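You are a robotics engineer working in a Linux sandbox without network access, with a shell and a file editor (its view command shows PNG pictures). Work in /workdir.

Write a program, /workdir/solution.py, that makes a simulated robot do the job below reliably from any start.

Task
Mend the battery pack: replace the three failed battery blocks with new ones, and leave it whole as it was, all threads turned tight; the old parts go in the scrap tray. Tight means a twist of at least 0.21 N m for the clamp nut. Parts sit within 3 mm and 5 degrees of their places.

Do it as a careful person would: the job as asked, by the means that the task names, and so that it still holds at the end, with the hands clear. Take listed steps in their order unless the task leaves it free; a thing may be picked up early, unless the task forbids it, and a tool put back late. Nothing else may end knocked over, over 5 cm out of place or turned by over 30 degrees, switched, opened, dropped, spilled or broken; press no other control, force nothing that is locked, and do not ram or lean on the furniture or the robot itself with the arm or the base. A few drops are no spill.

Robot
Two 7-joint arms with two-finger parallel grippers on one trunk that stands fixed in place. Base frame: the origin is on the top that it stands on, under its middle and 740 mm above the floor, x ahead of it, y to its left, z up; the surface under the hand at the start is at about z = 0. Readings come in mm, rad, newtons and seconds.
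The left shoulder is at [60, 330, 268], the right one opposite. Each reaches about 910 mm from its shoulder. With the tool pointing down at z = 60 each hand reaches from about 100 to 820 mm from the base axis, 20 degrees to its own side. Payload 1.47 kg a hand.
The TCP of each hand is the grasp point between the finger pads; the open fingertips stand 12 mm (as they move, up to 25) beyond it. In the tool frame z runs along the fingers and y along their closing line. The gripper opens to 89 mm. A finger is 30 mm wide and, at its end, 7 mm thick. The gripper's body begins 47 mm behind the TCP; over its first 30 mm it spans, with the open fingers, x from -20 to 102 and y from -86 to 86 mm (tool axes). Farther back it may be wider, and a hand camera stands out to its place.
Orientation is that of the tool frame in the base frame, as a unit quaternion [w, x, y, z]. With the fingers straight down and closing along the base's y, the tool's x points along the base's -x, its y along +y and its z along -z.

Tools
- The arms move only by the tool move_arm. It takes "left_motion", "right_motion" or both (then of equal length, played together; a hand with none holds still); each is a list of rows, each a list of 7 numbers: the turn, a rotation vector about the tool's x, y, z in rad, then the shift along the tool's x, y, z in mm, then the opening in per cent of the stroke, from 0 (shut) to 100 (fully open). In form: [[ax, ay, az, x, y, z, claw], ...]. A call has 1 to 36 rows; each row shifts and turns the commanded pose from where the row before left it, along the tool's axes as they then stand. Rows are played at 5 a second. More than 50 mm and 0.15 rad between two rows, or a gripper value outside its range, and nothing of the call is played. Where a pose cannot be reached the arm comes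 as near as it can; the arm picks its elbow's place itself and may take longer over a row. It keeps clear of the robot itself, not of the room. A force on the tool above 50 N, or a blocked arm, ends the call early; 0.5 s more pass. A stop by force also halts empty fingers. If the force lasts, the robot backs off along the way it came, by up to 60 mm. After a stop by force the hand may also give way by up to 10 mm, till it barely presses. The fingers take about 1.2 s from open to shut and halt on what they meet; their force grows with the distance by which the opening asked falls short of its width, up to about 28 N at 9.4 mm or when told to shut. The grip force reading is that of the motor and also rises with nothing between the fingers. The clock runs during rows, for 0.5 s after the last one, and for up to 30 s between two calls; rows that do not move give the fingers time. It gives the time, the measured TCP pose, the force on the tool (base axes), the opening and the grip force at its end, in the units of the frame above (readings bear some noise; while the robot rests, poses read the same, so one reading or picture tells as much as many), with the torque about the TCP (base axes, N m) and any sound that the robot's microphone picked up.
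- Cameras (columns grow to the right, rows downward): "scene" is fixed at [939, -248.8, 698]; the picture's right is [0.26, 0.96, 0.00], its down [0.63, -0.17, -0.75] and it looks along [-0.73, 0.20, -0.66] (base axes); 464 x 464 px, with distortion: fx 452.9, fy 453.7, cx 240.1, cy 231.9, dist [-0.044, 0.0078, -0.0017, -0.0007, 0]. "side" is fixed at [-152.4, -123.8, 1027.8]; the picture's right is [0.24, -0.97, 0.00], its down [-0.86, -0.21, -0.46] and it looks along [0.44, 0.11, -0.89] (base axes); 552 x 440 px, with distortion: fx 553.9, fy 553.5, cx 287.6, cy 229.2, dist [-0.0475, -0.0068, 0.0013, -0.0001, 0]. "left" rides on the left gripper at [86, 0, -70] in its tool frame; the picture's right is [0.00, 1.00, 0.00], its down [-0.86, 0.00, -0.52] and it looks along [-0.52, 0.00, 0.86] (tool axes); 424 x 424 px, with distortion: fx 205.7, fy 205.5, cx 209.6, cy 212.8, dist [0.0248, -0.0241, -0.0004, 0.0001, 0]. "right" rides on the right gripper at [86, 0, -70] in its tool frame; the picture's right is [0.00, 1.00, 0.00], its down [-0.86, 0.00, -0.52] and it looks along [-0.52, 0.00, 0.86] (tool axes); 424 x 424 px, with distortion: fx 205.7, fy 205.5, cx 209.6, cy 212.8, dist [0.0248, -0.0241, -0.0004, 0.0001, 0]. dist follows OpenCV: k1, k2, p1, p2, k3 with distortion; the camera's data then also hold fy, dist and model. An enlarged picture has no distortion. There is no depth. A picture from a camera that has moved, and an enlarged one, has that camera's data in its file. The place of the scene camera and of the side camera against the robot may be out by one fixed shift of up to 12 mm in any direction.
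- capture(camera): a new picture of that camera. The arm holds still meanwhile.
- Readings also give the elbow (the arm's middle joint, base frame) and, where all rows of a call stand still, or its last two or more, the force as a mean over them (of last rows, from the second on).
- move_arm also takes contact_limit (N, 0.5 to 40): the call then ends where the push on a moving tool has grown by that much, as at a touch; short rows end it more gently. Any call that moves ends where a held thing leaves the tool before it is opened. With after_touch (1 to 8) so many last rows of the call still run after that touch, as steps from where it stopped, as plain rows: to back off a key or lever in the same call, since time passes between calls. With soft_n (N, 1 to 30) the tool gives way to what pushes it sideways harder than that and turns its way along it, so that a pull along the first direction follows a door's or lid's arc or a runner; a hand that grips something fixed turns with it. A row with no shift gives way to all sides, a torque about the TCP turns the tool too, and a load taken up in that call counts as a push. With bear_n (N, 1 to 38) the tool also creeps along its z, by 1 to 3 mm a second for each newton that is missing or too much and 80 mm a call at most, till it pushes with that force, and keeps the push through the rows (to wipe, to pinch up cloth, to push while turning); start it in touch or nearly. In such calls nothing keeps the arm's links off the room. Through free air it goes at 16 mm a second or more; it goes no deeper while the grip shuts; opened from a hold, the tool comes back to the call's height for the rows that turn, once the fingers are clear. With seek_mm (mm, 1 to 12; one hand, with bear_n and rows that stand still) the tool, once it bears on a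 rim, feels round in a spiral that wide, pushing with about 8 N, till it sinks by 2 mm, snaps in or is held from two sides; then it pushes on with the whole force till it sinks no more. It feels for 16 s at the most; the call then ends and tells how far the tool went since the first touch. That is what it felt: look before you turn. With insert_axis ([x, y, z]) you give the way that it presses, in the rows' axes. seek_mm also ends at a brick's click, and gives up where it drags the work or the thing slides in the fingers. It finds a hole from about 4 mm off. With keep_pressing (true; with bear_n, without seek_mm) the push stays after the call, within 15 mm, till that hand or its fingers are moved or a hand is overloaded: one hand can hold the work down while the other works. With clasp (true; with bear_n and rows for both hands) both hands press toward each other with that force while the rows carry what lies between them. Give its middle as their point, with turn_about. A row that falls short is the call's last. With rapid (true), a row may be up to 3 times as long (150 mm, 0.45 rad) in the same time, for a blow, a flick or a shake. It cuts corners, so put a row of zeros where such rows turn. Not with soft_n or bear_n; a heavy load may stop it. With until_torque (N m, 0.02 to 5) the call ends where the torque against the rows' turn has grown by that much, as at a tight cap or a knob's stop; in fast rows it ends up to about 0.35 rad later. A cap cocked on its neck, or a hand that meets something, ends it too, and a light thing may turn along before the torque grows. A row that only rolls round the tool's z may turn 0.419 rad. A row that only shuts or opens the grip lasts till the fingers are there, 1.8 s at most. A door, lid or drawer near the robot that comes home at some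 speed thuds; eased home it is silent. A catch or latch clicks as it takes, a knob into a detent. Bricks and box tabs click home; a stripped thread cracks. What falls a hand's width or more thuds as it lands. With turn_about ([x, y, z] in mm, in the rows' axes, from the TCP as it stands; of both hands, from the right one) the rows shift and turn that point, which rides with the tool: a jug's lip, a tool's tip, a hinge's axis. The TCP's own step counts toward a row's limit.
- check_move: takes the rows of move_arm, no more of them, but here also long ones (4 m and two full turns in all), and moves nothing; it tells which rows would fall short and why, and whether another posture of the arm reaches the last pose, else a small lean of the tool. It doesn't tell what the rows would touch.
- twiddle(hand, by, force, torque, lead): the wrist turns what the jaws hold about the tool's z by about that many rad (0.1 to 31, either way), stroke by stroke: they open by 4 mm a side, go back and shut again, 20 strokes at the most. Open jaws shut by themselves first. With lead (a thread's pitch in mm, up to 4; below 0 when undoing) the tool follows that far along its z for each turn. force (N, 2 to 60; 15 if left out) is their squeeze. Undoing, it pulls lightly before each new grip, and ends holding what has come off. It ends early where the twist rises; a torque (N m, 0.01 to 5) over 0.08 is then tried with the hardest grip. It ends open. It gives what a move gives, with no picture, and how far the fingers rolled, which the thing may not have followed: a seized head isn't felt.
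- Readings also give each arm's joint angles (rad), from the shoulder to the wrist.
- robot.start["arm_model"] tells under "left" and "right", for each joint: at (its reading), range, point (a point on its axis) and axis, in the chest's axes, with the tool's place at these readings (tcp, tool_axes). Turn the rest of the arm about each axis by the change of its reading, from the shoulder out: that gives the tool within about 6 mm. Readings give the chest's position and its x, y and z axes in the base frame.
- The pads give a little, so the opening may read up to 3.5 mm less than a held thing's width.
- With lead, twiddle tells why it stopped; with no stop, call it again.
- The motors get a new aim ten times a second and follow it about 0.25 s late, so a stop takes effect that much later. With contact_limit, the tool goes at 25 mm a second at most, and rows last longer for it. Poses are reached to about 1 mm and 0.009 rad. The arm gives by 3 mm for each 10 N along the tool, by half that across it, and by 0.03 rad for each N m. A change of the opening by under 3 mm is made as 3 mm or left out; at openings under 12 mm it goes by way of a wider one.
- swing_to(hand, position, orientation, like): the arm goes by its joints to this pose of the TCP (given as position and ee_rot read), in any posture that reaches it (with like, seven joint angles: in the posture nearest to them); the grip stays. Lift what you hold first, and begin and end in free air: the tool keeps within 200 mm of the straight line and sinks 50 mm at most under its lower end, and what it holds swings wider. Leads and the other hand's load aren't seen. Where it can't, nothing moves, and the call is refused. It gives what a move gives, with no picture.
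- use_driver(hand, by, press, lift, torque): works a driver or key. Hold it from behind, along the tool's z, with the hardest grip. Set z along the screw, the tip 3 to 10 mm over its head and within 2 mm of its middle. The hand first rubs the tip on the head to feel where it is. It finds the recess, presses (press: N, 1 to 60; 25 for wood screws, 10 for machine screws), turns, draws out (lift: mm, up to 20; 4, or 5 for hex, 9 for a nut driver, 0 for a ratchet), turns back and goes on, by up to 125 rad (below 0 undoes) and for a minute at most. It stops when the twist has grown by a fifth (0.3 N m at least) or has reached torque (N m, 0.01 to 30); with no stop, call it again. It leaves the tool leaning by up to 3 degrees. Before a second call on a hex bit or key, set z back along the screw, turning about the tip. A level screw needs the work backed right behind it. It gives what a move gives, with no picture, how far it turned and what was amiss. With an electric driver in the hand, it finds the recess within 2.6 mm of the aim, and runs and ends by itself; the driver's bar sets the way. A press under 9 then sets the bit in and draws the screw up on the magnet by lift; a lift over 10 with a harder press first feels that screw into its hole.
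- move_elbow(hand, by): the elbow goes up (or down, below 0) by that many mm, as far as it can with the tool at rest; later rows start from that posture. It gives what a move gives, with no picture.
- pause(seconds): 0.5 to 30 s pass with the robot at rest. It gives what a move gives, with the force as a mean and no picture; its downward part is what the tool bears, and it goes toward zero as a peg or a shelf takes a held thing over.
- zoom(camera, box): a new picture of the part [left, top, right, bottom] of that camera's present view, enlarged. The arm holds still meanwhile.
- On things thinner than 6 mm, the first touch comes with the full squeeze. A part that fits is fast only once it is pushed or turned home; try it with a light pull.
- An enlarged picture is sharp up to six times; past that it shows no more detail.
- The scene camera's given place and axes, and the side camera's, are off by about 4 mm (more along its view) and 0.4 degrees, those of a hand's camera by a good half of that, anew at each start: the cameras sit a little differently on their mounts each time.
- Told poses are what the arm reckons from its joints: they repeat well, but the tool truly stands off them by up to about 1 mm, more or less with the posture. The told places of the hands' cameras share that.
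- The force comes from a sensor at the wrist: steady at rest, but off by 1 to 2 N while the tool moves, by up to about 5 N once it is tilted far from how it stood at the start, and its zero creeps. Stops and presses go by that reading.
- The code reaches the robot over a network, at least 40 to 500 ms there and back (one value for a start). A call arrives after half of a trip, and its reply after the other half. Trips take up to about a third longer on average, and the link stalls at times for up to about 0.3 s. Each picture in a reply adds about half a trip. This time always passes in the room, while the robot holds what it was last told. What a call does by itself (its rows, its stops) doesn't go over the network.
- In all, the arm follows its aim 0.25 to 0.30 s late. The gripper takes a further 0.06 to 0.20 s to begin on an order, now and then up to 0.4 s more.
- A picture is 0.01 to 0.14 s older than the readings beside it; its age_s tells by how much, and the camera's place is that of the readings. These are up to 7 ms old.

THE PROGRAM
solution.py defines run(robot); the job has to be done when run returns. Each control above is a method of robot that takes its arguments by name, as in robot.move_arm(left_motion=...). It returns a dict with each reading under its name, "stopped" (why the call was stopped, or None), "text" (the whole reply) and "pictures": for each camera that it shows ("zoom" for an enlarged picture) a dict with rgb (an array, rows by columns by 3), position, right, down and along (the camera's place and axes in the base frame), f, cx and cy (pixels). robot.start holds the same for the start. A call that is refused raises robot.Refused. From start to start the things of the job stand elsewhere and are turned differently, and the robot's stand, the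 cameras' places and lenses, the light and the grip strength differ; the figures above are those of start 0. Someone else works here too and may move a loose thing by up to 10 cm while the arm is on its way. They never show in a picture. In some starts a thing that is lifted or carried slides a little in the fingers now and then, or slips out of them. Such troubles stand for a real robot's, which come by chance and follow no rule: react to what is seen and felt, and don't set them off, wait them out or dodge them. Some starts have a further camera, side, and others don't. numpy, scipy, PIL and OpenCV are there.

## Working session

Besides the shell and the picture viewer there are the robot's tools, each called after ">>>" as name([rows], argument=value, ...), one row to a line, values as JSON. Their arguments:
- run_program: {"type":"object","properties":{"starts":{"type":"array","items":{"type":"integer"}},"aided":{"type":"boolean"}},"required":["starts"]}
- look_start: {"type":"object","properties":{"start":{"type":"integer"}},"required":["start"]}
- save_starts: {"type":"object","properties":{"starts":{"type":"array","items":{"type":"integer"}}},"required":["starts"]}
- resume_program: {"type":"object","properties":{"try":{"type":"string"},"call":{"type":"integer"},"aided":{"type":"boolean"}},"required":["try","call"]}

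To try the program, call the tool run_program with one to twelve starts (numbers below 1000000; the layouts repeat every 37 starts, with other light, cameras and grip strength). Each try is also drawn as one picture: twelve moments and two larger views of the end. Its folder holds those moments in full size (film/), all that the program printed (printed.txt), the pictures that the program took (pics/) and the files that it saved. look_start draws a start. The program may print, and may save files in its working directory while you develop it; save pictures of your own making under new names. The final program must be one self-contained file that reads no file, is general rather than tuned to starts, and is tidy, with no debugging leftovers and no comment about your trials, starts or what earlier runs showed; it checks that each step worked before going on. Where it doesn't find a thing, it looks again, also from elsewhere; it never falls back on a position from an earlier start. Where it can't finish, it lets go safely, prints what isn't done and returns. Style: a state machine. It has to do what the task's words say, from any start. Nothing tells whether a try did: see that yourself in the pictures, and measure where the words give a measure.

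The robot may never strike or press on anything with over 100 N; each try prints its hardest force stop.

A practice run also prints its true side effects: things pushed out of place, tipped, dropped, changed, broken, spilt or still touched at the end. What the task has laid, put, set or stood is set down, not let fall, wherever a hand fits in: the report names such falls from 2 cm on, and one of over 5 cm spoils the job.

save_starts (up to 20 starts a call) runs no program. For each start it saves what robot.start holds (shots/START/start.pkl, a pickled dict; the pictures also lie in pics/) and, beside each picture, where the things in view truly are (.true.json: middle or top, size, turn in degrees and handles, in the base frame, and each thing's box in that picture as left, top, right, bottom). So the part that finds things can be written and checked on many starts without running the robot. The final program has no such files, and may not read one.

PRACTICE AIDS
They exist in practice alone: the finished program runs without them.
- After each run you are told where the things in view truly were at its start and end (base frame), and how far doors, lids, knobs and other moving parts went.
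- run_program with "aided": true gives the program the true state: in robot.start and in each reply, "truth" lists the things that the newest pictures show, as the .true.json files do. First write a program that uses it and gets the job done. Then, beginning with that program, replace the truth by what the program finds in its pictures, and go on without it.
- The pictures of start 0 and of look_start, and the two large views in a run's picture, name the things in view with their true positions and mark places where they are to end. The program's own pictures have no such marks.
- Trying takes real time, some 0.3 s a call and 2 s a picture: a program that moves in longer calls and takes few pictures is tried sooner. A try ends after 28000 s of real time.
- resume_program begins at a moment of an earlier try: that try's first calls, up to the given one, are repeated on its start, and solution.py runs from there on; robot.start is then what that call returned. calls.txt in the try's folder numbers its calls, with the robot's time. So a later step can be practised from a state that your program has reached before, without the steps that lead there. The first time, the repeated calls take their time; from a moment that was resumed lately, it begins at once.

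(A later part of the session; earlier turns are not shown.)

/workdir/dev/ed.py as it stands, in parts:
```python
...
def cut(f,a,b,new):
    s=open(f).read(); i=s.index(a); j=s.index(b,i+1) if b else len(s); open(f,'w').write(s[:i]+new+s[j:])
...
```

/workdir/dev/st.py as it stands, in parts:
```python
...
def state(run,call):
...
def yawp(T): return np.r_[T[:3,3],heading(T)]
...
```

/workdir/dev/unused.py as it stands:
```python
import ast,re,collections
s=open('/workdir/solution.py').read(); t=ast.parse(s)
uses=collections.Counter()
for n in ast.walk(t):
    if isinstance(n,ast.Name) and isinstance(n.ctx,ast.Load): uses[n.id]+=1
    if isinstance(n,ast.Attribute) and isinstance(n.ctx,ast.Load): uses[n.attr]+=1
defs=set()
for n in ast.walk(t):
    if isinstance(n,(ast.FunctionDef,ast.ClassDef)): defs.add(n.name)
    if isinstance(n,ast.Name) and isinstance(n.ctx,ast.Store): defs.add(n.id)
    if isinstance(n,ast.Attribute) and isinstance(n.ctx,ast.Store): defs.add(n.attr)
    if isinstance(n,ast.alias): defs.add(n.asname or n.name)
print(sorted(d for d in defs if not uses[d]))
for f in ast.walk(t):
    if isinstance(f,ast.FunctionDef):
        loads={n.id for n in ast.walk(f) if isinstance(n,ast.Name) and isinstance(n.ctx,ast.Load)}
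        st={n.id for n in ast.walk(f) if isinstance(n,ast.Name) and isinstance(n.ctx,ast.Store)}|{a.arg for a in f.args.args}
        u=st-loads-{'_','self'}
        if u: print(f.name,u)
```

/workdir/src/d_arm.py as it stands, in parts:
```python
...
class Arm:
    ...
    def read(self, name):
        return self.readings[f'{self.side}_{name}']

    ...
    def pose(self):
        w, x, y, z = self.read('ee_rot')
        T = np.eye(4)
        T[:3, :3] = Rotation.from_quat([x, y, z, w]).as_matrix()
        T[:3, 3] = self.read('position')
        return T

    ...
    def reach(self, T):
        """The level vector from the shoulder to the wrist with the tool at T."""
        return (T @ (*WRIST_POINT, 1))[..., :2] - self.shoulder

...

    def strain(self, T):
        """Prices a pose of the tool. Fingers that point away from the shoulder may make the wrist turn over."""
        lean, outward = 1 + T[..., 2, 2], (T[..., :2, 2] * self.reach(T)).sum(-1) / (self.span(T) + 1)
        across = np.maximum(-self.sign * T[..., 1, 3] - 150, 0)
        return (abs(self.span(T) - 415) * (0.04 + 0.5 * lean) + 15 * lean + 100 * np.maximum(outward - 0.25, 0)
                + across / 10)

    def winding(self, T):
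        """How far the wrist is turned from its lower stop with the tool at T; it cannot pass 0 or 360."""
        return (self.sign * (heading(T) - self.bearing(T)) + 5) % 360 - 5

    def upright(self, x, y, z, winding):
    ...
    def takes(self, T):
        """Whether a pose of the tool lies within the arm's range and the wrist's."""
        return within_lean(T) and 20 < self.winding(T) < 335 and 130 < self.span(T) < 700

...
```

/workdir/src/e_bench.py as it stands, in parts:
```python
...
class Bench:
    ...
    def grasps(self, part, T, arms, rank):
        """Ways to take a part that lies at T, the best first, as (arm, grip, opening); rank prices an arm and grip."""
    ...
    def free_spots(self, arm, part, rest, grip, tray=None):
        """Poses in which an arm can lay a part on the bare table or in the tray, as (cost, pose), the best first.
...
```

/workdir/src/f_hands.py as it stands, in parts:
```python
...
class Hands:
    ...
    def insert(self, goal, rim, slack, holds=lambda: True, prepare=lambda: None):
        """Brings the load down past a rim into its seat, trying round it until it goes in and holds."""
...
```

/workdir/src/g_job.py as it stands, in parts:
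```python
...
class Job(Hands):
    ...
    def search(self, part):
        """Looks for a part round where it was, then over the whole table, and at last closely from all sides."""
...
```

```bash
cd /workdir && cat dev/st.py; head -5 runs/047_start229/calls.txt | cut -c1-200; ls runs/047_start229 | grep -v state | head
```

```text
"""offline: load a pickled job state with the current source"""
import sys,glob,pickle,types
src=''.join(open(f).read() for f in sorted(glob.glob('/workdir/src/*.py')))
M=types.ModuleType('m'); exec(compile(src,'src','exec'),M.__dict__); globals().update({k:v for k,v in M.__dict__.items() if not k.startswith('__')})
np.set_printoptions(precision=2,suppress=True,linewidth=200)
class U(pickle.Unpickler):
    def persistent_load(s,k): return None if k=='robot' else getattr(M,k)
def state(run,call):
    job=U(open(f'/workdir/runs/{run}/state_{call}.pkl','rb')).load()
    for arm in job.arms:
        for k,v in dict(barred=[],popped=False).items(): arm.__dict__.setdefault(k,v)
        if not hasattr(arm,'joints'):
            first=U(open(f'/workdir/runs/{run.replace("034_start12","025_start12")}/state_0.pkl','rb')).load().arms[arm.side=='right']
            arm.joints,arm.first_pose=first.readings['arm_model'][arm.side],first.pose
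    for part in job.parts: part.__dict__.setdefault('drags', [])
    if len(job.bench.fixtures)==4:
        job.bench.fixtures[3:3]=[(WALL,pose(350,side*(max(side*edge,540)+120+WALL.half[1]))) for side,edge in zip((-1,1),job.bench.top[:,1])]
    return job
def yawp(T): return np.r_[T[:3,3],heading(T)]
def plan(job,extra=(),name='/workdir/tmp/m.png'):
    b=job.bench; P=grid((350,0),(350,650),1.25,0)
    im=cv2.resize(np.clip(b.bare*4,0,120).astype(np.uint8),P.shape[1::-1]); im=cv2.cvtColor(im,cv2.COLOR_GRAY2BGR)
    im[np.min([gap(P+(0,0,z),b.things()) for z in (3,10,45,150)],0)<0]=(0,128,255)
    for pts,col in extra:
        for p in pts: cv2.circle(im,(int((p[1]+650)/1.25),int(p[0]/1.25)),1,col,-1)
    cv2.imwrite(name,im)
1 1.5 s move_elbow
2 2.9 s move_arm
3 3.0 s capture
4 5.5 s move_arm
5 5.6 s capture
calls.txt
film
film.png
fits.pkl
log.txt
pics
printed.txt
solution.py
v
```

```bash
cd /workdir && cat > tmp/e3.py <<'EOF'
import sys
sys.path.insert(0,'dev'); from ed import *
cut(D,'''    def strain(self, T):''','''    def winding(self, T):''','''    def strain(self, T):
        """Prices a pose of the tool. Fingers that point away from the shoulder may make the wrist turn over.

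        Close to the shoulder the elbow swings out; far across the middle the other arm is in the way.
        """
        span, lean = self.span(T), 1 + T[..., 2, 2]
        outward = (T[..., :2, 2] * self.reach(T)).sum(-1) / (span + 1)
        excesses = 100 * (outward - 0.25), (230 - span) / 2, (-self.sign * T[..., 1, 3] - 150) / 10
        return abs(span - 415) * (0.04 + 0.5 * lean) + 15 * lean + np.maximum(excesses, 0).sum(0)

''')
EOF
cat dev/ed.py; python tmp/e3.py && sed -n '/def strain/,/def upright/p' src/d_arm.py
cat > dev/t40.py <<'EOF'
from st import *
import re,os
for run in sorted(os.listdir('/workdir/runs')):
    if not run.startswith(('046','047')): continue
    log=open(f'/workdir/runs/{run}/log.txt').read()
    call=re.search(r'=== scrap_block .* call (\d+)',log).group(1)
    job=state(run,call); arm=job.arms[1]; out=[]
    for b in job.failed:
        _,g,_=next(job.bench.grasps(b,b.pose,[arm],lambda a,g:0))
        b.place='hand'; arm.load=b; arm.readings=dict(arm.readings); arm.readings['right_width']=25
        L=list(islice(job.bench.free_spots(arm,b,np.eye(4),g.pose,job.tray),8))
        T=L[0][1]; out.append((np.round(yawp(T)[[0,1,3]]).tolist(),int(arm.span(T)),len(L))); b.pose=T; b.place='tray'; arm.load=None
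    picks=[]
    for s in job.spares:
        a,g,o=next(job.bench.grasps(s,s.pose,job.arms,lambda a,g:120*g.rests[0][0]+40*(not(g.cost==0 and a.takes(a.pack@s.home@g.pose)))))
        picks.append(f'{s.pose[0,3]:.0f},{s.pose[1,3]:.0f}:{a.side[0]}{a.span(s.pose@g.pose):.0f}c{g.cost:.0f}')
    print(run[4:],out,picks)
EOF
cd dev && python t40.py
```

```text
def sub(f,a,b,n=1):
    s=open(f).read(); assert s.count(a)>=1,(f,a); assert n!=1 or s.count(a)==1,(f,a,s.count(a)); open(f,'w').write(s.replace(a,b))
def cut(f,a,b,new):
    s=open(f).read(); i=s.index(a); j=s.index(b,i+1) if b else len(s); open(f,'w').write(s[:i]+new+s[j:])
A='src/a_geom.py'; B='src/b_models.py'; C='src/c_vision.py'; D='src/d_arm.py'; E='src/e_bench.py'; F='src/f_hands.py'; G='src/g_job.py'; H='dev/harness.py'
    def strain(self, T):
        """Prices a pose of the tool. Fingers that point away from the shoulder may make the wrist turn over.

        Close to the shoulder the elbow swings out; far across the middle the other arm is in the way.
        """
        span, lean = self.span(T), 1 + T[..., 2, 2]
        outward = (T[..., :2, 2] * self.reach(T)).sum(-1) / (span + 1)
        excesses = 100 * (outward - 0.25), (230 - span) / 2, (-self.sign * T[..., 1, 3] - 150) / 10
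        return abs(span - 415) * (0.04 + 0.5 * lean) + 15 * lean + np.maximum(excesses, 0).sum(0)

    def winding(self, T):
        """How far the wrist is turned from its lower stop with the tool at T; it cannot pass 0 or 360."""
        return (self.sign * (heading(T) - self.bearing(T)) + 5) % 360 - 5

    def upright(self, x, y, z, winding):
start198 [([434.0, -357.0, -90.0], 375, 8), ([289.0, -322.0, -0.0], 229, 8), ([399.0, -462.0, -0.0], 363, 8)] ['412,318:l353c0', '222,170:r526c0', '328,225:l287c0']
start199 [([434.0, -305.0, -90.0], 374, 8), ([289.0, -270.0, 180.0], 236, 8), ([399.0, -410.0, 180.0], 348, 8)] ['478,285:l420c0', '358,338:l298c0', '222,260:r612c0']
start200 [([434.0, -257.0, -90.0], 381, 8), ([289.0, -222.0, -0.0], 253, 8), ([399.0, -362.0, -0.0], 340, 8)] ['405,282:l348c0', '220,432:l190c0', '272,298:l215c0']
start201 [([434.0, -257.0, -90.0], 381, 8), ([289.0, -222.0, -0.0], 253, 8), ([399.0, -362.0, -0.0], 340, 8)] ['200,12:r370c0', '335,298:l277c0', '385,502:l368c0']
start202 [([386.0, -253.0, -90.0], 335, 8), ([351.0, -358.0, 180.0], 292, 8), ([261.0, -218.0, 180.0], 230, 8)] ['118,60:r394c0', '408,275:l352c0', '448,385:l391c0']
start203 [([386.0, -409.0, -90.0], 335, 8), ([351.0, -514.0, -0.0], 344, 8), ([241.0, -514.0, 180.0], 258, 8)] ['480,295:l421c0', '368,158:l353c0', '255,215:l226c0']
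start204 [([434.0, -305.0, -90.0], 374, 8), ([289.0, -270.0, -0.0], 236, 8), ([399.0, -410.0, -0.0], 348, 8)] ['465,202:l425c0', '130,222:l211c21', '448,352:l388c0']
start222 [([386.0, -305.0, -90.0], 327, 8), ([351.0, -410.0, -0.0], 301, 8), ([266.0, -270.0, -0.0], 214, 8)] ['118,68:r402c0', '372,285:l316c0', '202,292:r639c0']
start223 [([438.0, -257.0, -90.0], 385, 8), ([293.0, -222.0, -0.0], 257, 8), ([403.0, -362.0, -0.0], 344, 8)] ['422,285:l365c0', '278,282:l223c0', '332,475:l309c0']
start224 [([434.0, -357.0, -90.0], 375, 8), ([289.0, -322.0, 180.0], 229, 8), ([399.0, -462.0, 180.0], 363, 8)] ['478,45:l506c0', '430,152:l410c0', '238,228:r585c0']
start225 [([434.0, -309.0, -90.0], 374, 8), ([289.0, -274.0, 180.0], 235, 8), ([399.0, -414.0, 180.0], 349, 8)] ['490,30:l524c0', '455,390:l400c0', '182,342:l287c21']
start226 [([434.0, -357.0, -90.0], 375, 8), ([289.0, -322.0, -0.0], 229, 8), ([399.0, -462.0, -0.0], 363, 8)] ['245,298:r654c0', '325,200:l295c0', '375,395:l322c0']
start227 [([386.0, -257.0, -90.0], 334, 8), ([351.0, -362.0, 180.0], 292, 8), ([261.0, -222.0, 180.0], 228, 8)] ['438,322:l378c0', '78,108:r438c0', '342,232:l299c0']
start228 [([386.0, -305.0, -90.0], 327, 8), ([351.0, -410.0, 180.0], 301, 8), ([266.0, -270.0, 180.0], 214, 8)] ['378,432:l334c0', '208,420:l173c0', '262,272:l211c0']
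start229 [([390.0, -253.0, -90.0], 338, 8), ([355.0, -358.0, 180.0], 296, 8), ([260.0, -218.0, 180.0], 229, 8)] ['410,550:l413c0', '432,232:l385c0', '300,260:l250c0']
start230 [([434.0, -357.0, -90.0], 375, 8), ([289.0, -322.0, 180.0], 229, 8), ([399.0, -462.0, 180.0], 363, 8)] ['450,352:l391c0', '188,-5:l358c0', '342,245:l295c0']
start231 [([434.0, -257.0, -90.0], 381, 8), ([289.0, -222.0, -0.0], 253, 8), ([399.0, -362.0, -0.0], 340, 8)] ['485,215:l440c0', '495,325:l435c0', '362,362:l304c0']
start232 [([434.0, -353.0, -90.0], 374, 8), ([289.0, -318.0, 180.0], 229, 8), ([399.0, -458.0, 180.0], 362, 8)] ['132,215:r550c0', '208,-65:l422c0', '362,252:l312c0']
start233 [([434.0, -205.0, -90.0], 394, 8), ([289.0, -170.0, -0.0], 279, 8), ([399.0, -310.0, -0.0], 339, 8)] ['475,192:l437c0', '228,168:r525c0', '415,422:l367c0']
start234 [([385.0, -254.0, -88.0], 333, 8), ([353.0, -360.0, -178.0], 294, 8), ([264.0, -223.0, -178.0], 229, 8)] ['85,122:r453c0', '380,270:l326c0', '195,310:r654c0']
start235 [([438.0, -357.0, -90.0], 379, 8), ([293.0, -322.0, -0.0], 233, 8), ([403.0, -462.0, -0.0], 367, 8)] ['220,168:r523c0', '412,318:l353c0', '328,222:l288c0']
start236 [([434.0, -305.0, -90.0], 374, 8), ([289.0, -270.0, 180.0], 236, 8), ([399.0, -410.0, 180.0], 348, 8)] ['478,285:l420c0', '358,338:l298c0', '225,260:r613c0']
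start237 [([438.0, -253.0, -90.0], 385, 8), ([293.0, -218.0, -0.0], 258, 8), ([403.0, -358.0, -0.0], 344, 8)] ['408,280:l351c0', '275,298:l217c0', '225,428:l192c0']
start238 [([438.0, -257.0, -90.0], 384, 8), ([293.0, -222.0, -0.0], 256, 8), ([403.0, -362.0, -0.0], 344, 8)] ['198,10:r367c0', '382,502:l366c0', '335,298:l277c0']
```

```bash
cd /workdir && awk '/=== clear_away black/{p=1} p{print} /=== scrap_block/{exit}' runs/047_start236/log.txt | grep "===.*clear\|GRIP\|squeeze\|BRING\|set_down\|topple\|SETTLE" | cut -c1-200
```

```text
=== clear_away black bus bar call 215 t 396
   GRIP left black bus bar astray cost17 width24.0 open44.0 steps0.5 tool[366.42  62.34  98.74  99.58] lean3 wind141
223 408.5 l squeeze/set_fingers n1  p[366.2, 62.5, 98.5] y99.6 j-35 F[0.4 0.1 0.7] T0.0 w24.4
   BRING_OVER [430.   440.54   5.58 180.  ] tilt 52
227 419.3 l set_down/advance n13 [4] p[430.0, 435.6, 31.1] y180.0 j55 F[ 0.8  0.4 -0.4] T0.06 w24.4 stopped in row 13 (left hand): touch
228 422.5 l set_down/topple n13  p[429.7, 419.8, 61.7] y180.0 j50 F[0.4 0.2 0.4] T0.03 w27.5
   SETTLE black bus bar astray [ 430.25  431.32    8.   -179.4 ] tilt 90 err[0.12 0.32 0.  ] dyaw0.6 tilt90
=== clear_away black bus bar call 254 t 455
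   GRIP left black bus bar astray cost17 width24.0 open44.0 steps0.5 tool[ 430.12  443.32   31.96 -179.37] lean0 wind164
262 466.1 l squeeze/set_fingers n1  p[430.6, 443.5, 32.0] y-179.5 j-18 F[-0.2 -0.2  0.8] T-0.02 w23.9
   BRING_OVER [430.   440.54   5.58 180.  ] tilt 52
266 477.8 l set_down/advance n12 [4] p[431.0, 435.2, 32.5] y-179.7 j55 F[ 0.6 -0.7  2.6] T0.15 w23.9 stopped in row 12 (left hand): touch
267 481.0 l set_down/topple n13  p[430.3, 419.5, 62.3] y-179.7 j50 F[0.6 0.2 0.6] T0.04 w27.3
   SETTLE black bus bar astray [ 430.53  445.85    8.   -179.73] tilt 90 err[ 0.45 -0.15  0.  ] dyaw0.3 tilt90
=== clear_away black bus bar call 293 t 513
   GRIP left black bus bar astray cost17 width24.0 open44.0 steps0.5 tool[ 430.45  457.85   31.96 -179.61] lean0 wind161
301 524.7 l squeeze/set_fingers n1  p[430.1, 458.2, 31.6] y-179.5 j-20 F[0.4 0.4 1. ] T0.0 w23.9
   BRING_OVER [430.   440.54   5.58 180.  ] tilt 52
305 536.1 l set_down/advance n12 [4] p[431.1, 435.9, 34.6] y179.7 j55 F[-1.1  0.7 11.5] T0.01 w0.0 stopped in row 12 (left hand): the held thing left the tool; the commanded pose is now the measured o
   SETTLE black bus bar astray [430.17 451.66   8.   179.73] tilt 90 err[-0.74  0.66  0.  ] dyaw0.7 tilt90
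=== clear_away black bus bar call 336 t 574
   GRIP left black bus bar astray cost17 width24.0 open44.0 steps0.5 tool[430.26 463.66  31.96 179.58] lean0 wind160
344 585.9 l squeeze/set_fingers n1  p[430.4, 463.2, 31.6] y179.5 j-21 F[0.2 0.4 1.1] T-0.01 w23.9
   SETTLE black bus bar astray [429.57 453.14   8.   180.  ] tilt 90 err[-0.43  0.14  0.  ] dyaw-0.0 tilt90
=== clear_away black bus bar call 371 t 619
   GRIP left black bus bar astray cost17 width24.0 open44.0 steps0.5 tool[429.57 465.14  31.96 179.98] lean0 wind160
379 630.4 l squeeze/set_fingers n1  p[430.0, 464.7, 32.4] y-179.9 j-19 F[0.1 0.  1.2] T-0.01 w23.9
   BRING_OVER [430.   440.54   5.58 180.  ] tilt 52
383 642.2 l set_down/advance n13 [4] p[430.9, 434.4, 32.6] y-179.8 j56 F[0.5 0.4 0.5] T-0.01 w23.9 stopped in row 13 (left hand): touch
384 645.4 l set_down/topple n13  p[430.1, 418.9, 63.1] y-179.8 j51 F[0.5 0.3 0.4] T0.02 w27.3
   SETTLE black bus bar astray [ 430.8   446.05    8.   -179.64] tilt 90 err[0.74 0.05 0.  ] dyaw0.4 tilt90
=== clear_away black bus bar call 409 t 676
   GRIP left black bus bar astray cost17 width24.0 open44.0 steps0.5 tool[ 430.74  458.05   31.96 -179.7 ] lean0 wind161
417 687.2 l squeeze/set_fingers n1  p[431.3, 458.0, 32.5] y-179.8 j-20 F[0.2 0.2 1.2] T-0.01 w23.9
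   BRING_OVER [430.   440.54   5.58 180.  ] tilt 52
421 698.8 l set_down/advance n12 [4] p[431.7, 434.9, 33.0] y179.8 j54 F[0.5 0.3 0.2] T0.0 w23.9 stopped in row 12 (left hand): touch
422 702.0 l set_down/topple n13  p[430.4, 418.9, 62.6] y179.8 j50 F[0.5 0.4 0.5] T0.02 w27.3
   SETTLE black bus bar table [ 430.35  437.64    0.   -179.96] tilt 0 err[ 0.41  0.66 -0.69] dyaw0.0 tilt0
```

```bash
cd /workdir && ls dev; grep -l "topple\|experiment" dev/*.py; cat build.py; cat dev/drop2.py
```

```text
base.py
c1.py
c2.py
cap.py
cases.py
col.py
drop.py
drop2.py
e1.py
e10.py
e11.py
e2.py
e3.py
e4.py
e5.py
e6.py
e7.py
e8.py
e9.py
ed.py
fv.py
harness.py
lab.py
loc.py
meas.py
odd.sh
post.py
q1.py
rect.py
st.py
sum.sh
t1.py
t10.py
t11.py
t12.py
t13.py
t2.py
t3.py
t4.py
t40.py
t5.py
t6.py
t7.py
t8.py
t9.py
truthscene.py
unused.py
viz.py
x1.py
x10.py
x11.py
x12.py
x2.py
x3.py
x4.py
x5.py
x6.py
x7.py
x8.py
x9.py
dev/harness.py
dev/x10.py
dev/x11.py
dev/x12.py
dev/x2.py
dev/x3.py
dev/x4.py
dev/x5.py
dev/x6.py
dev/x7.py
dev/x8.py
dev/x9.py
import sys,glob,argparse
ap=argparse.ArgumentParser(); ap.add_argument('--dev',action='store_true'); ap.add_argument('--resume'); ap.add_argument('--stop',default=''); ap.add_argument('--extra'); a=ap.parse_args()
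s=''.join(open(f).read() for f in sorted(glob.glob('/workdir/src/*.py')))
if a.dev:
    call=int(a.resume.split('_')[-1][:-4]) if a.resume else 0
    s+=f"\nRESUME={('/workdir/'+a.resume) if a.resume else None!r}; CALL0={call}; STOP={a.stop.split(',') if a.stop else None!r}\n"+open('/workdir/dev/harness.py').read()
    if a.extra: s+='\n'+open(a.extra).read()
compile(s,'solution.py','exec'); open('/workdir/solution.py','w').write(s); print(len(s.splitlines()),'lines')
# dev only: lets go of the load at random on the way, to practise the recoveries
DROP_P, DROP_MAX = 0.15, 3
_travel = Hands.travel
def travel(s, target):
    arm = s.arm
    if not hasattr(D, 'rng'): D.rng = np.random.default_rng(int(abs(D.robot.start['left_position'][0]) * 10) + CALL0); D.drops = 0
    if arm.load is not None and arm.grip.cost == 0 and D.drops < DROP_MAX and np.linalg.norm((arm.aim - target)[:2, 3]) > 60 and D.rng.random() < DROP_P:
        D.drops += 1
        path = s.bench.route(arm, target); k = int(D.rng.integers(max(len(path) - 1, 1)))
        if k > 30: arm.play(path[:k - 3]); path = path[k - 3:]; k = 3
        path = (path + [path[-1]] * 4)[:k + 4]
        rows = arm.rows(path)
        for r in rows[max(k - 1, 0):]: r[6] = 60
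        arm.readings = arm.robot.move_arm(**{arm.side + '_motion': rows}); arm.aim, arm.landings = arm.pose, 0
        part = arm.unload('astray'); part.lost = part.fell = True
        arm.set_fingers(0)
        raise Slip(f'INJECTED drop of the {part.name} at {path[k][:3, 3]}')
    return _travel(s, target)
Hands.travel = travel

Job.STATES = 85
OLD = [439.2, 365.5, 382.9]
_rise = Hands.rise
def rise(s):
    arm = s.arm
    if not hasattr(D, 'rng2'): D.rng2 = np.random.default_rng(int(abs(D.robot.start['left_position'][1]) * 10) + CALL0)
    caller = sys._getframe(1).f_code.co_name
    if arm.load is not None and float(D.robot.start['left_position'][0]) not in OLD and caller in ('pick', 'lift_bar', 'undo_nut') and getattr(D, 'drops', 0) < DROP_MAX and D.rng2.random() < 0.1:
        D.drops += 1
        path = arm.line(s.bench.hover(arm, arm.aim), 12)
        if len(path) > 3:
            rows = arm.rows(path + [path[-1]] * 3); k = int(D.rng2.integers(len(path) - 3, len(path)))
            for r in rows[k:]: r[6] = min(100, (arm.width + 8) / 0.888)
            arm.readings = arm.robot.move_arm(**{arm.side + '_motion': rows}); arm.aim, arm.landings = arm.pose, 0
            part = arm.unload('astray'); part.lost = part.fell = True
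            arm.opening = arm.width
            raise Slip(f'INJECTED drop of the {part.name} on lifting')
    return _rise(s)
Hands.rise = rise
```

```bash
cd /workdir && for f in x10 x11 x12; do echo "# $f"; cat dev/$f.py | head -50; done; for r in runs/03[4-9]_* runs/04[0-7]_*; do [ -f $r/log.txt ] && awk -v r=${r#runs/} '/BRING_OVER.*tilt (52|142)/{t=$NF} /set_down\/topple/{p=1} /SETTLE/{if(p){print r, t, $2,$3,$4,$5, $(NF-0)}; p=0}' $r/log.txt; done | awk '{print $2,$3,$NF}' | sort | uniq -c
```

```text
# x10
def experiment(job):
    b = job.bench
    on = ((b.floor[..., :2] > b.top[0] + 15) & (b.floor[..., :2] < b.top[1] - 15)).all(-1)
    b.bare = b.CELL * distance_transform_edt(on) / 2
    def machine():
        try: job.run(D.robot.Refused)
        except KeyboardInterrupt: pass
    for bar, drops in ((job.clamp, (45, 30, 70)), (job.bus_bars[0], (45, 48, 90))):
        for drop in drops:
            job.setbacks = 0
            try:
                while not job.pick(bar, job.arms, lambda arm, g: 1000 * g.cost): machine()
            except Trouble as e:
                log('XTROUBLE', e); job.recover(e); machine(); continue
            arm = job.arm
            spot = job.bring_over(s for k in (1, -1) for _, s in job.bench.free_spots(arm, bar, bar.model.stance(pose(roll=56 * k)), inv(arm.held)))
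            arm.fly(arm.line(raised(spot @ inv(arm.held), drop), 20)); arm.unload('astray'); arm.set_fingers(70); arm.play([arm.aim] * 3); job.rise()
            bar.lost = bar.fell = True
            log('DROPPED', bar.name, drop)
            machine()
# x11
def experiment(job):
    R = D.robot
    b = job.bench
    on = ((b.floor[..., :2] > b.top[0] + 15) & (b.floor[..., :2] < b.top[1] - 15)).all(-1)
    b.bare = b.CELL * distance_transform_edt(on) / 2
    for p in job.parts: p.spot = None
    for arm in job.arms[::-1]:
        job.use(arm)
        for x, y, yaw, roll in ((540, 330, 90, 52), (520, 360, 70, 50), (540, 300, 110, 50)):
            Ts = [pose(x, arm.sign * y, 150, yaw) @ pose(roll=k * roll) @ DOWN for k in (1, -1)]
            T = max(Ts, key=lambda T: T[0, 2])
            try:
                job.travel(T); log('LEAN', arm.angles.round())
                arm.fly(job.bench.route(arm, arm.upright(400, arm.sign * 420, 300, 120))); log('BACK', arm.angles.round())
            except Trouble as e: log('XT', e, arm.angles.round())
            job.travel(arm.upright(400, arm.sign * 300, 300, 200)); log('THEN', arm.angles.round())
    def truth(part, u=None):
        job.arm.look(None)
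        t = [t for t in D.truth if t['name'] == part.name]
        if not t: R.capture(camera='scene'); t = [t for t in D.truth if t['name'] == part.name]
        t = t[0]; log('TRUE', part.name, t['centre'], t['yaw'], t.get('tilt'))
        Ts = [pose(*t['centre'], t['yaw']) @ pose(roll=k * (t.get('tilt') or 0)) @ pose(*-part.model.centre) for k in (1, -1)]
        part.pose = max(Ts, key=lambda T: T[:3, 2] @ u); part.place = 'astray'; part.lost = False
        return tilt(part.pose)
    def cycle(part, grips, width, roll, slide, extra, push):
        arm = job.arm
        def rests_of(g): return [(0.5, T) for T in (part.model.stance(pose(roll=k * roll)) for k in (1, -1)) if (T @ g)[2, 2] < -0.5]
        g = min(grips, key=lambda g: abs(arm.winding(part.pose @ g) - 180)); rests = rests_of(g)
        arm.grip = Grip(g, width, 20, rests[:1]); arm.opening = width + 14
        job.approach(part.pose @ g)
        job.advance(part.pose @ g, 2.5); job.squeeze(part); arm.hold(part, part.pose); job.rise()
        spot = job.bring_over(s for r in rests for _, s in job.bench.free_spots(arm, part, r[1], inv(arm.held)))
        goal = spot @ inv(arm.held)
        away = -goal[:3, 2] * (1, 1, 0); away /= np.linalg.norm(away)
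        job.advance(goal, SLIDE, overshoot=6)
        log(f'TOUCH above {(arm.pose - goal)[2, 3]:.1f} lean {180 - tilt(arm.pose):.0f} F {arm.read("ft_force")}')
        arm.unload('astray')
        if push: arm.play([raised(arm.aim, -push)])
        arm.opening = arm.width + extra
        slid = pose(*(slide * away)) @ arm.aim
        arm.play(arm.line(slid, 2) + arm.line(raised(slid, 30), 6, slid))
        job.rise()
        return spot[:3, 2] * (1, 1, 0)
    part = job.bus_bars[0]; job.use(part.arm)
    a = truth(part, part.pose[:3, 1])
    for depth, roll, extra, push in 3 * ((9, 47, 2.6, 1.0), (7, 42, 3.0, 0.5), (9, 52, 2.2, 1.2)):
        for k in range(2):
            if a < 20:
                grips = [pose(z=24 - 8 + 25, yaw=k) @ DOWN for k in (0, 180)]
                a = truth(part, cycle(part, grips, 14, 54, 26, 8, 0))
# x12
def experiment(job):
    R = D.robot
    for arm in job.arms[::-1]:
        job.use(arm)
        for j in ([73, -32, -68, 97, 150, -95, -170], [62, -12, -80, 93, 168, -89, -74], [132, -18, -123, 150, 17, -40, 73], [-47, -23, 58, 137, 168, 20, -58], [-45, 11, 26, 113, -103, 4, 76]):
            try:
                j = np.array(j, float); T = arm.posed(j); log('GOAL', j, T[:3, 3], 180 - tilt(T))
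                x, y, z, w = Rotation.from_matrix(T[:3, :3]).as_quat().tolist()
                if T[2, 3] < 200: continue
                arm.readings = R.swing_to(hand=arm.side, position=T[:3, 3].tolist(), orientation=[w, x, y, z], like=np.radians(j).tolist())
                arm.aim = arm.pose
                log('THERE', arm.angles.round(), arm.contorted)
                job.unwind(); log('UNWOUND', arm.angles.round(), arm.pose[:3, 3], 180 - tilt(arm.pose), arm.contorted)
                job.travel(arm.upright(400, arm.sign * 300, 300, 200)); log('THEN', arm.angles.round())
            except (Trouble, R.Refused) as e: log('XT', e, arm.angles.round())
      1 142 red tilt90
      6 52 black tilt0
     12 52 black tilt90
      4 52 clamp tilt0
      1 52 clamp tilt104
      5 52 red tilt0
      7 52 red tilt90
```

```bash
cd /workdir && sed -n '/^def weigh/,$p' src/c_vision.py; python dev/unused.py; grep -l "Traceback" runs/03[4-9]_*/log.txt runs/04[0-7]_*/log.txt
```

```text
def weigh(views, skin, poses, gains=True):
    """For each pose: the sum, over the pixels that the skin would cover, of how much better it explains them than
    the known scene does (or without gains, of how well it does), and their number."""
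    points = np.float32(np.c_[skin[:, :3], np.ones(len(skin))].T)
    planes = np.float32(np.c_[skin[:, 3:6], -(skin[:, :3] * skin[:, 3:6]).sum(1)].T)
    total, area, backward = 0.0, 0.0, inv(poses)
    for view in views:
        height, width = view.clear.shape
        u, v, depth = np.moveaxis(np.float32(view.lens @ inv(view.camera)[:3] @ poses) @ points, 1, 0)
        depth = np.maximum(depth, 20)
        at = np.int32(v / depth + 0.5).clip(0, height - 1) * width + np.int32(u / depth + 0.5).clip(0, width - 1)
        weight = np.maximum(np.float32(backward @ view.camera[:, 3]) @ planes, 0) / (depth * depth * depth)
        weight *= depth < view.clear.take(at) + 3
        gain = view.gains.take(at + np.int32(skin[:, 6]) * height * width)
        total = total + (weight * (gain if gains else gain + view.known.take(at))).sum(1)
        area = area + weight.sum(1)
    return total, area + 1e-9


def refine(views, model, poses, stages, level):
    """Improves poses by random trials, and gives them best first. Level ones only slide and turn on the table.

    Each stage is (poses kept, points of skin, rounds, step in mm). Poses under the table or above it are less likely.
    """
    random, middle, brood = np.random.default_rng(1), pose(*model.centre), 8
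    scale = np.r_[1, 1, 1, 80 / np.linalg.norm(model.half * (1 - np.eye(3)), axis=1)]

    def score(trials):
        lowest = (trials[:, 2, :3] @ skin[:, :3].T).min(1) + trials[:, 2, 3]
        gain, area = weigh(views, skin, trials)
        return gain + area * (0.03 * np.minimum(lowest + 1, 0) - 0.06 * ramp(lowest, 2, 14))

    for keep, count, rounds, step in stages:
        skin = model.skin[:count]
        scores = score(poses)
        best = np.argsort(-scores)[:keep]
        poses, scores = poses[best], scores[best]
        for _ in range(rounds):
            shape = len(poses), brood, 6
            moves = step * scale * random.normal(size=shape) * random.choice((0, 0, 0.4, 1), shape)
            if level:
                upward = poses[:, 2, :3, None] * poses[:, 2, None, :3]
                moves = np.concatenate([moves[..., :3] @ (np.eye(3) - upward), moves[..., 3:] @ upward], -1)
            trials = poses[:, None] @ middle @ twist(moves) @ inv(middle)
            tried = score(trials.reshape(-1, 4, 4)).reshape(-1, brood)
            better = tried.max(1) > scores
            poses[better], scores[better] = trials[better, tried.argmax(1)[better]], tried.max(1)[better]
    return poses[np.argsort(-scores)]


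def locate(views, model, places, level=False):
    """The pose in which a model, near some of the places, best explains what the known scene leaves unexplained."""
    random = np.random.default_rng(2)
    votes, voters = np.zeros(len(places)), np.full(len(places), 0.7)
    for view in views:
        pixels, size = view.project(places)
        at = tuple(pixels.round().astype(int).clip(0, np.array(view.clear.shape[::-1]) - 1).T[::-1])
        seen = size * view.lens[0, 0] < view.clear[at]
        votes += seen * view.gains[np.unique(model.skin[:, 6]).astype(int)].max(0)[at]
        voters += seen
    likely = np.maximum(votes / voters, 0) ** 3 + 1e-9
    start, end = places[random.choice(len(places), (2, 6000), p=likely / likely.sum())]
    along = end - start + random.normal(size=start.shape)
    close = np.linalg.norm(along, axis=1, keepdims=True) < 2 * model.half.max()
    angles = np.c_[np.arctan2(along[:, 1], along[:, 0]), np.arctan2(-along[:, 2], np.hypot(along[:, 0], along[:, 1])),
                   random.integers(4, size=len(along)) * np.pi / 2]
    seeds = np.c_[start + close * along / 2, angles]
    if level:
        seeds[:, 2], angles = model.centre[2], angles * (1, 0, 0)
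    seeds[:, 3:] = Rotation.from_euler('ZYX', angles).as_rotvec(degrees=True)
    poses = refine(views, model, twist(seeds) @ pose(*-model.centre), ((200, 120, 6, 14), (30, 300, 12, 6)), level)
    flips = Rotation.create_group('C4' if level else 'O').as_rotvec(degrees=True)
    flips = pose(*model.centre) @ twist(np.c_[0 * flips, flips]) @ pose(*-model.centre)
    for count, stages in ((3, ((40, 600, 10, 4), (6, 1500, 12, 2))), (1, ((8, 3000, 10, 2), (3, None, 12, 0.8)))):
        poses = refine(views, model, (poses[:count, None] @ flips).reshape(-1, 4, 4), stages, level)
    return poses[0]


def lay_flat(views, model, T, floor):
    """A pose near T in which a model lies on a floor by itself, unless T explains the views much better."""
    poses = model.flattened(T, floor)
    if not len(poses):
        return T
    flat = refine(views, model, poses, ((8, 2000, 14, 3), (3, None, 10, 1)), True)[0]
    gains = weigh(views, model.skin, np.array([flat, T]))[0]
    return flat if gains[0] > 0.82 * gains[1] else T


def likeness(views, model, T):
    """How well the pixels that a model would cover at a pose match it, and how much better than the known scene."""
    (match, area), (gain, _) = (weigh(views, model.skin, T[None], gains) for gains in (False, True))
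    return (match / area)[0], (gain / area)[0]


def seek(views, model, centre, halves, level):
    """The likeliest pose of a model in windows of several sizes round a centre; None if the views show it in none."""
    best, most = None, 0.8 * model.half[:2].prod() / 300 ** 2
    for half in halves if views else ():
        places = np.vstack([grid(centre, np.broadcast_to(half, 2), 6, z).reshape(-1, 3) for z in range(6, 125, 10)])
        T = locate(views, model, places, level)
        (match, gain), total = likeness(views, model, T), weigh(views, model.skin, T[None])[0][0]
        if match > (0.4 if level else 0.54) and gain > 0.15 and total > most:
            best, most = T, total
    return best
['GAUGE0', 'GAUGE1', 'GAUGE2', '_', '__getattr__', 'calibrate', 'clear_away', 'fit_bar', 'fit_block', 'last', 'lift_bar', 'make_room', 'persistent_id', 'persistent_load', 'press_bar', 'read_blocks', 'scrap_block', 'start_nut', 'survey', 'tighten_nut', 'undo_nut']
persistent_id {'s'}
persistent_load {'s'}
caught {'turned'}
runs/035_start12/log.txt
```

```bash
cd /workdir && awk 'length>120' src/*.py | head; python build.py && wc -l solution.py && python -c "import ast;ast.parse(open('solution.py').read())" && grep -n "truth\|open(\|DEV\|imwrite\|pickle" solution.py | head; cat build.py
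```

```text
2006 lines
2006 solution.py
import sys,glob,argparse
ap=argparse.ArgumentParser(); ap.add_argument('--dev',action='store_true'); ap.add_argument('--resume'); ap.add_argument('--stop',default=''); ap.add_argument('--extra'); a=ap.parse_args()
s=''.join(open(f).read() for f in sorted(glob.glob('/workdir/src/*.py')))
if a.dev:
    call=int(a.resume.split('_')[-1][:-4]) if a.resume else 0
    s+=f"\nRESUME={('/workdir/'+a.resume) if a.resume else None!r}; CALL0={call}; STOP={a.stop.split(',') if a.stop else None!r}\n"+open('/workdir/dev/harness.py').read()
    if a.extra: s+='\n'+open(a.extra).read()
compile(s,'solution.py','exec'); open('/workdir/solution.py','w').write(s); print(len(s.splitlines()),'lines')
```

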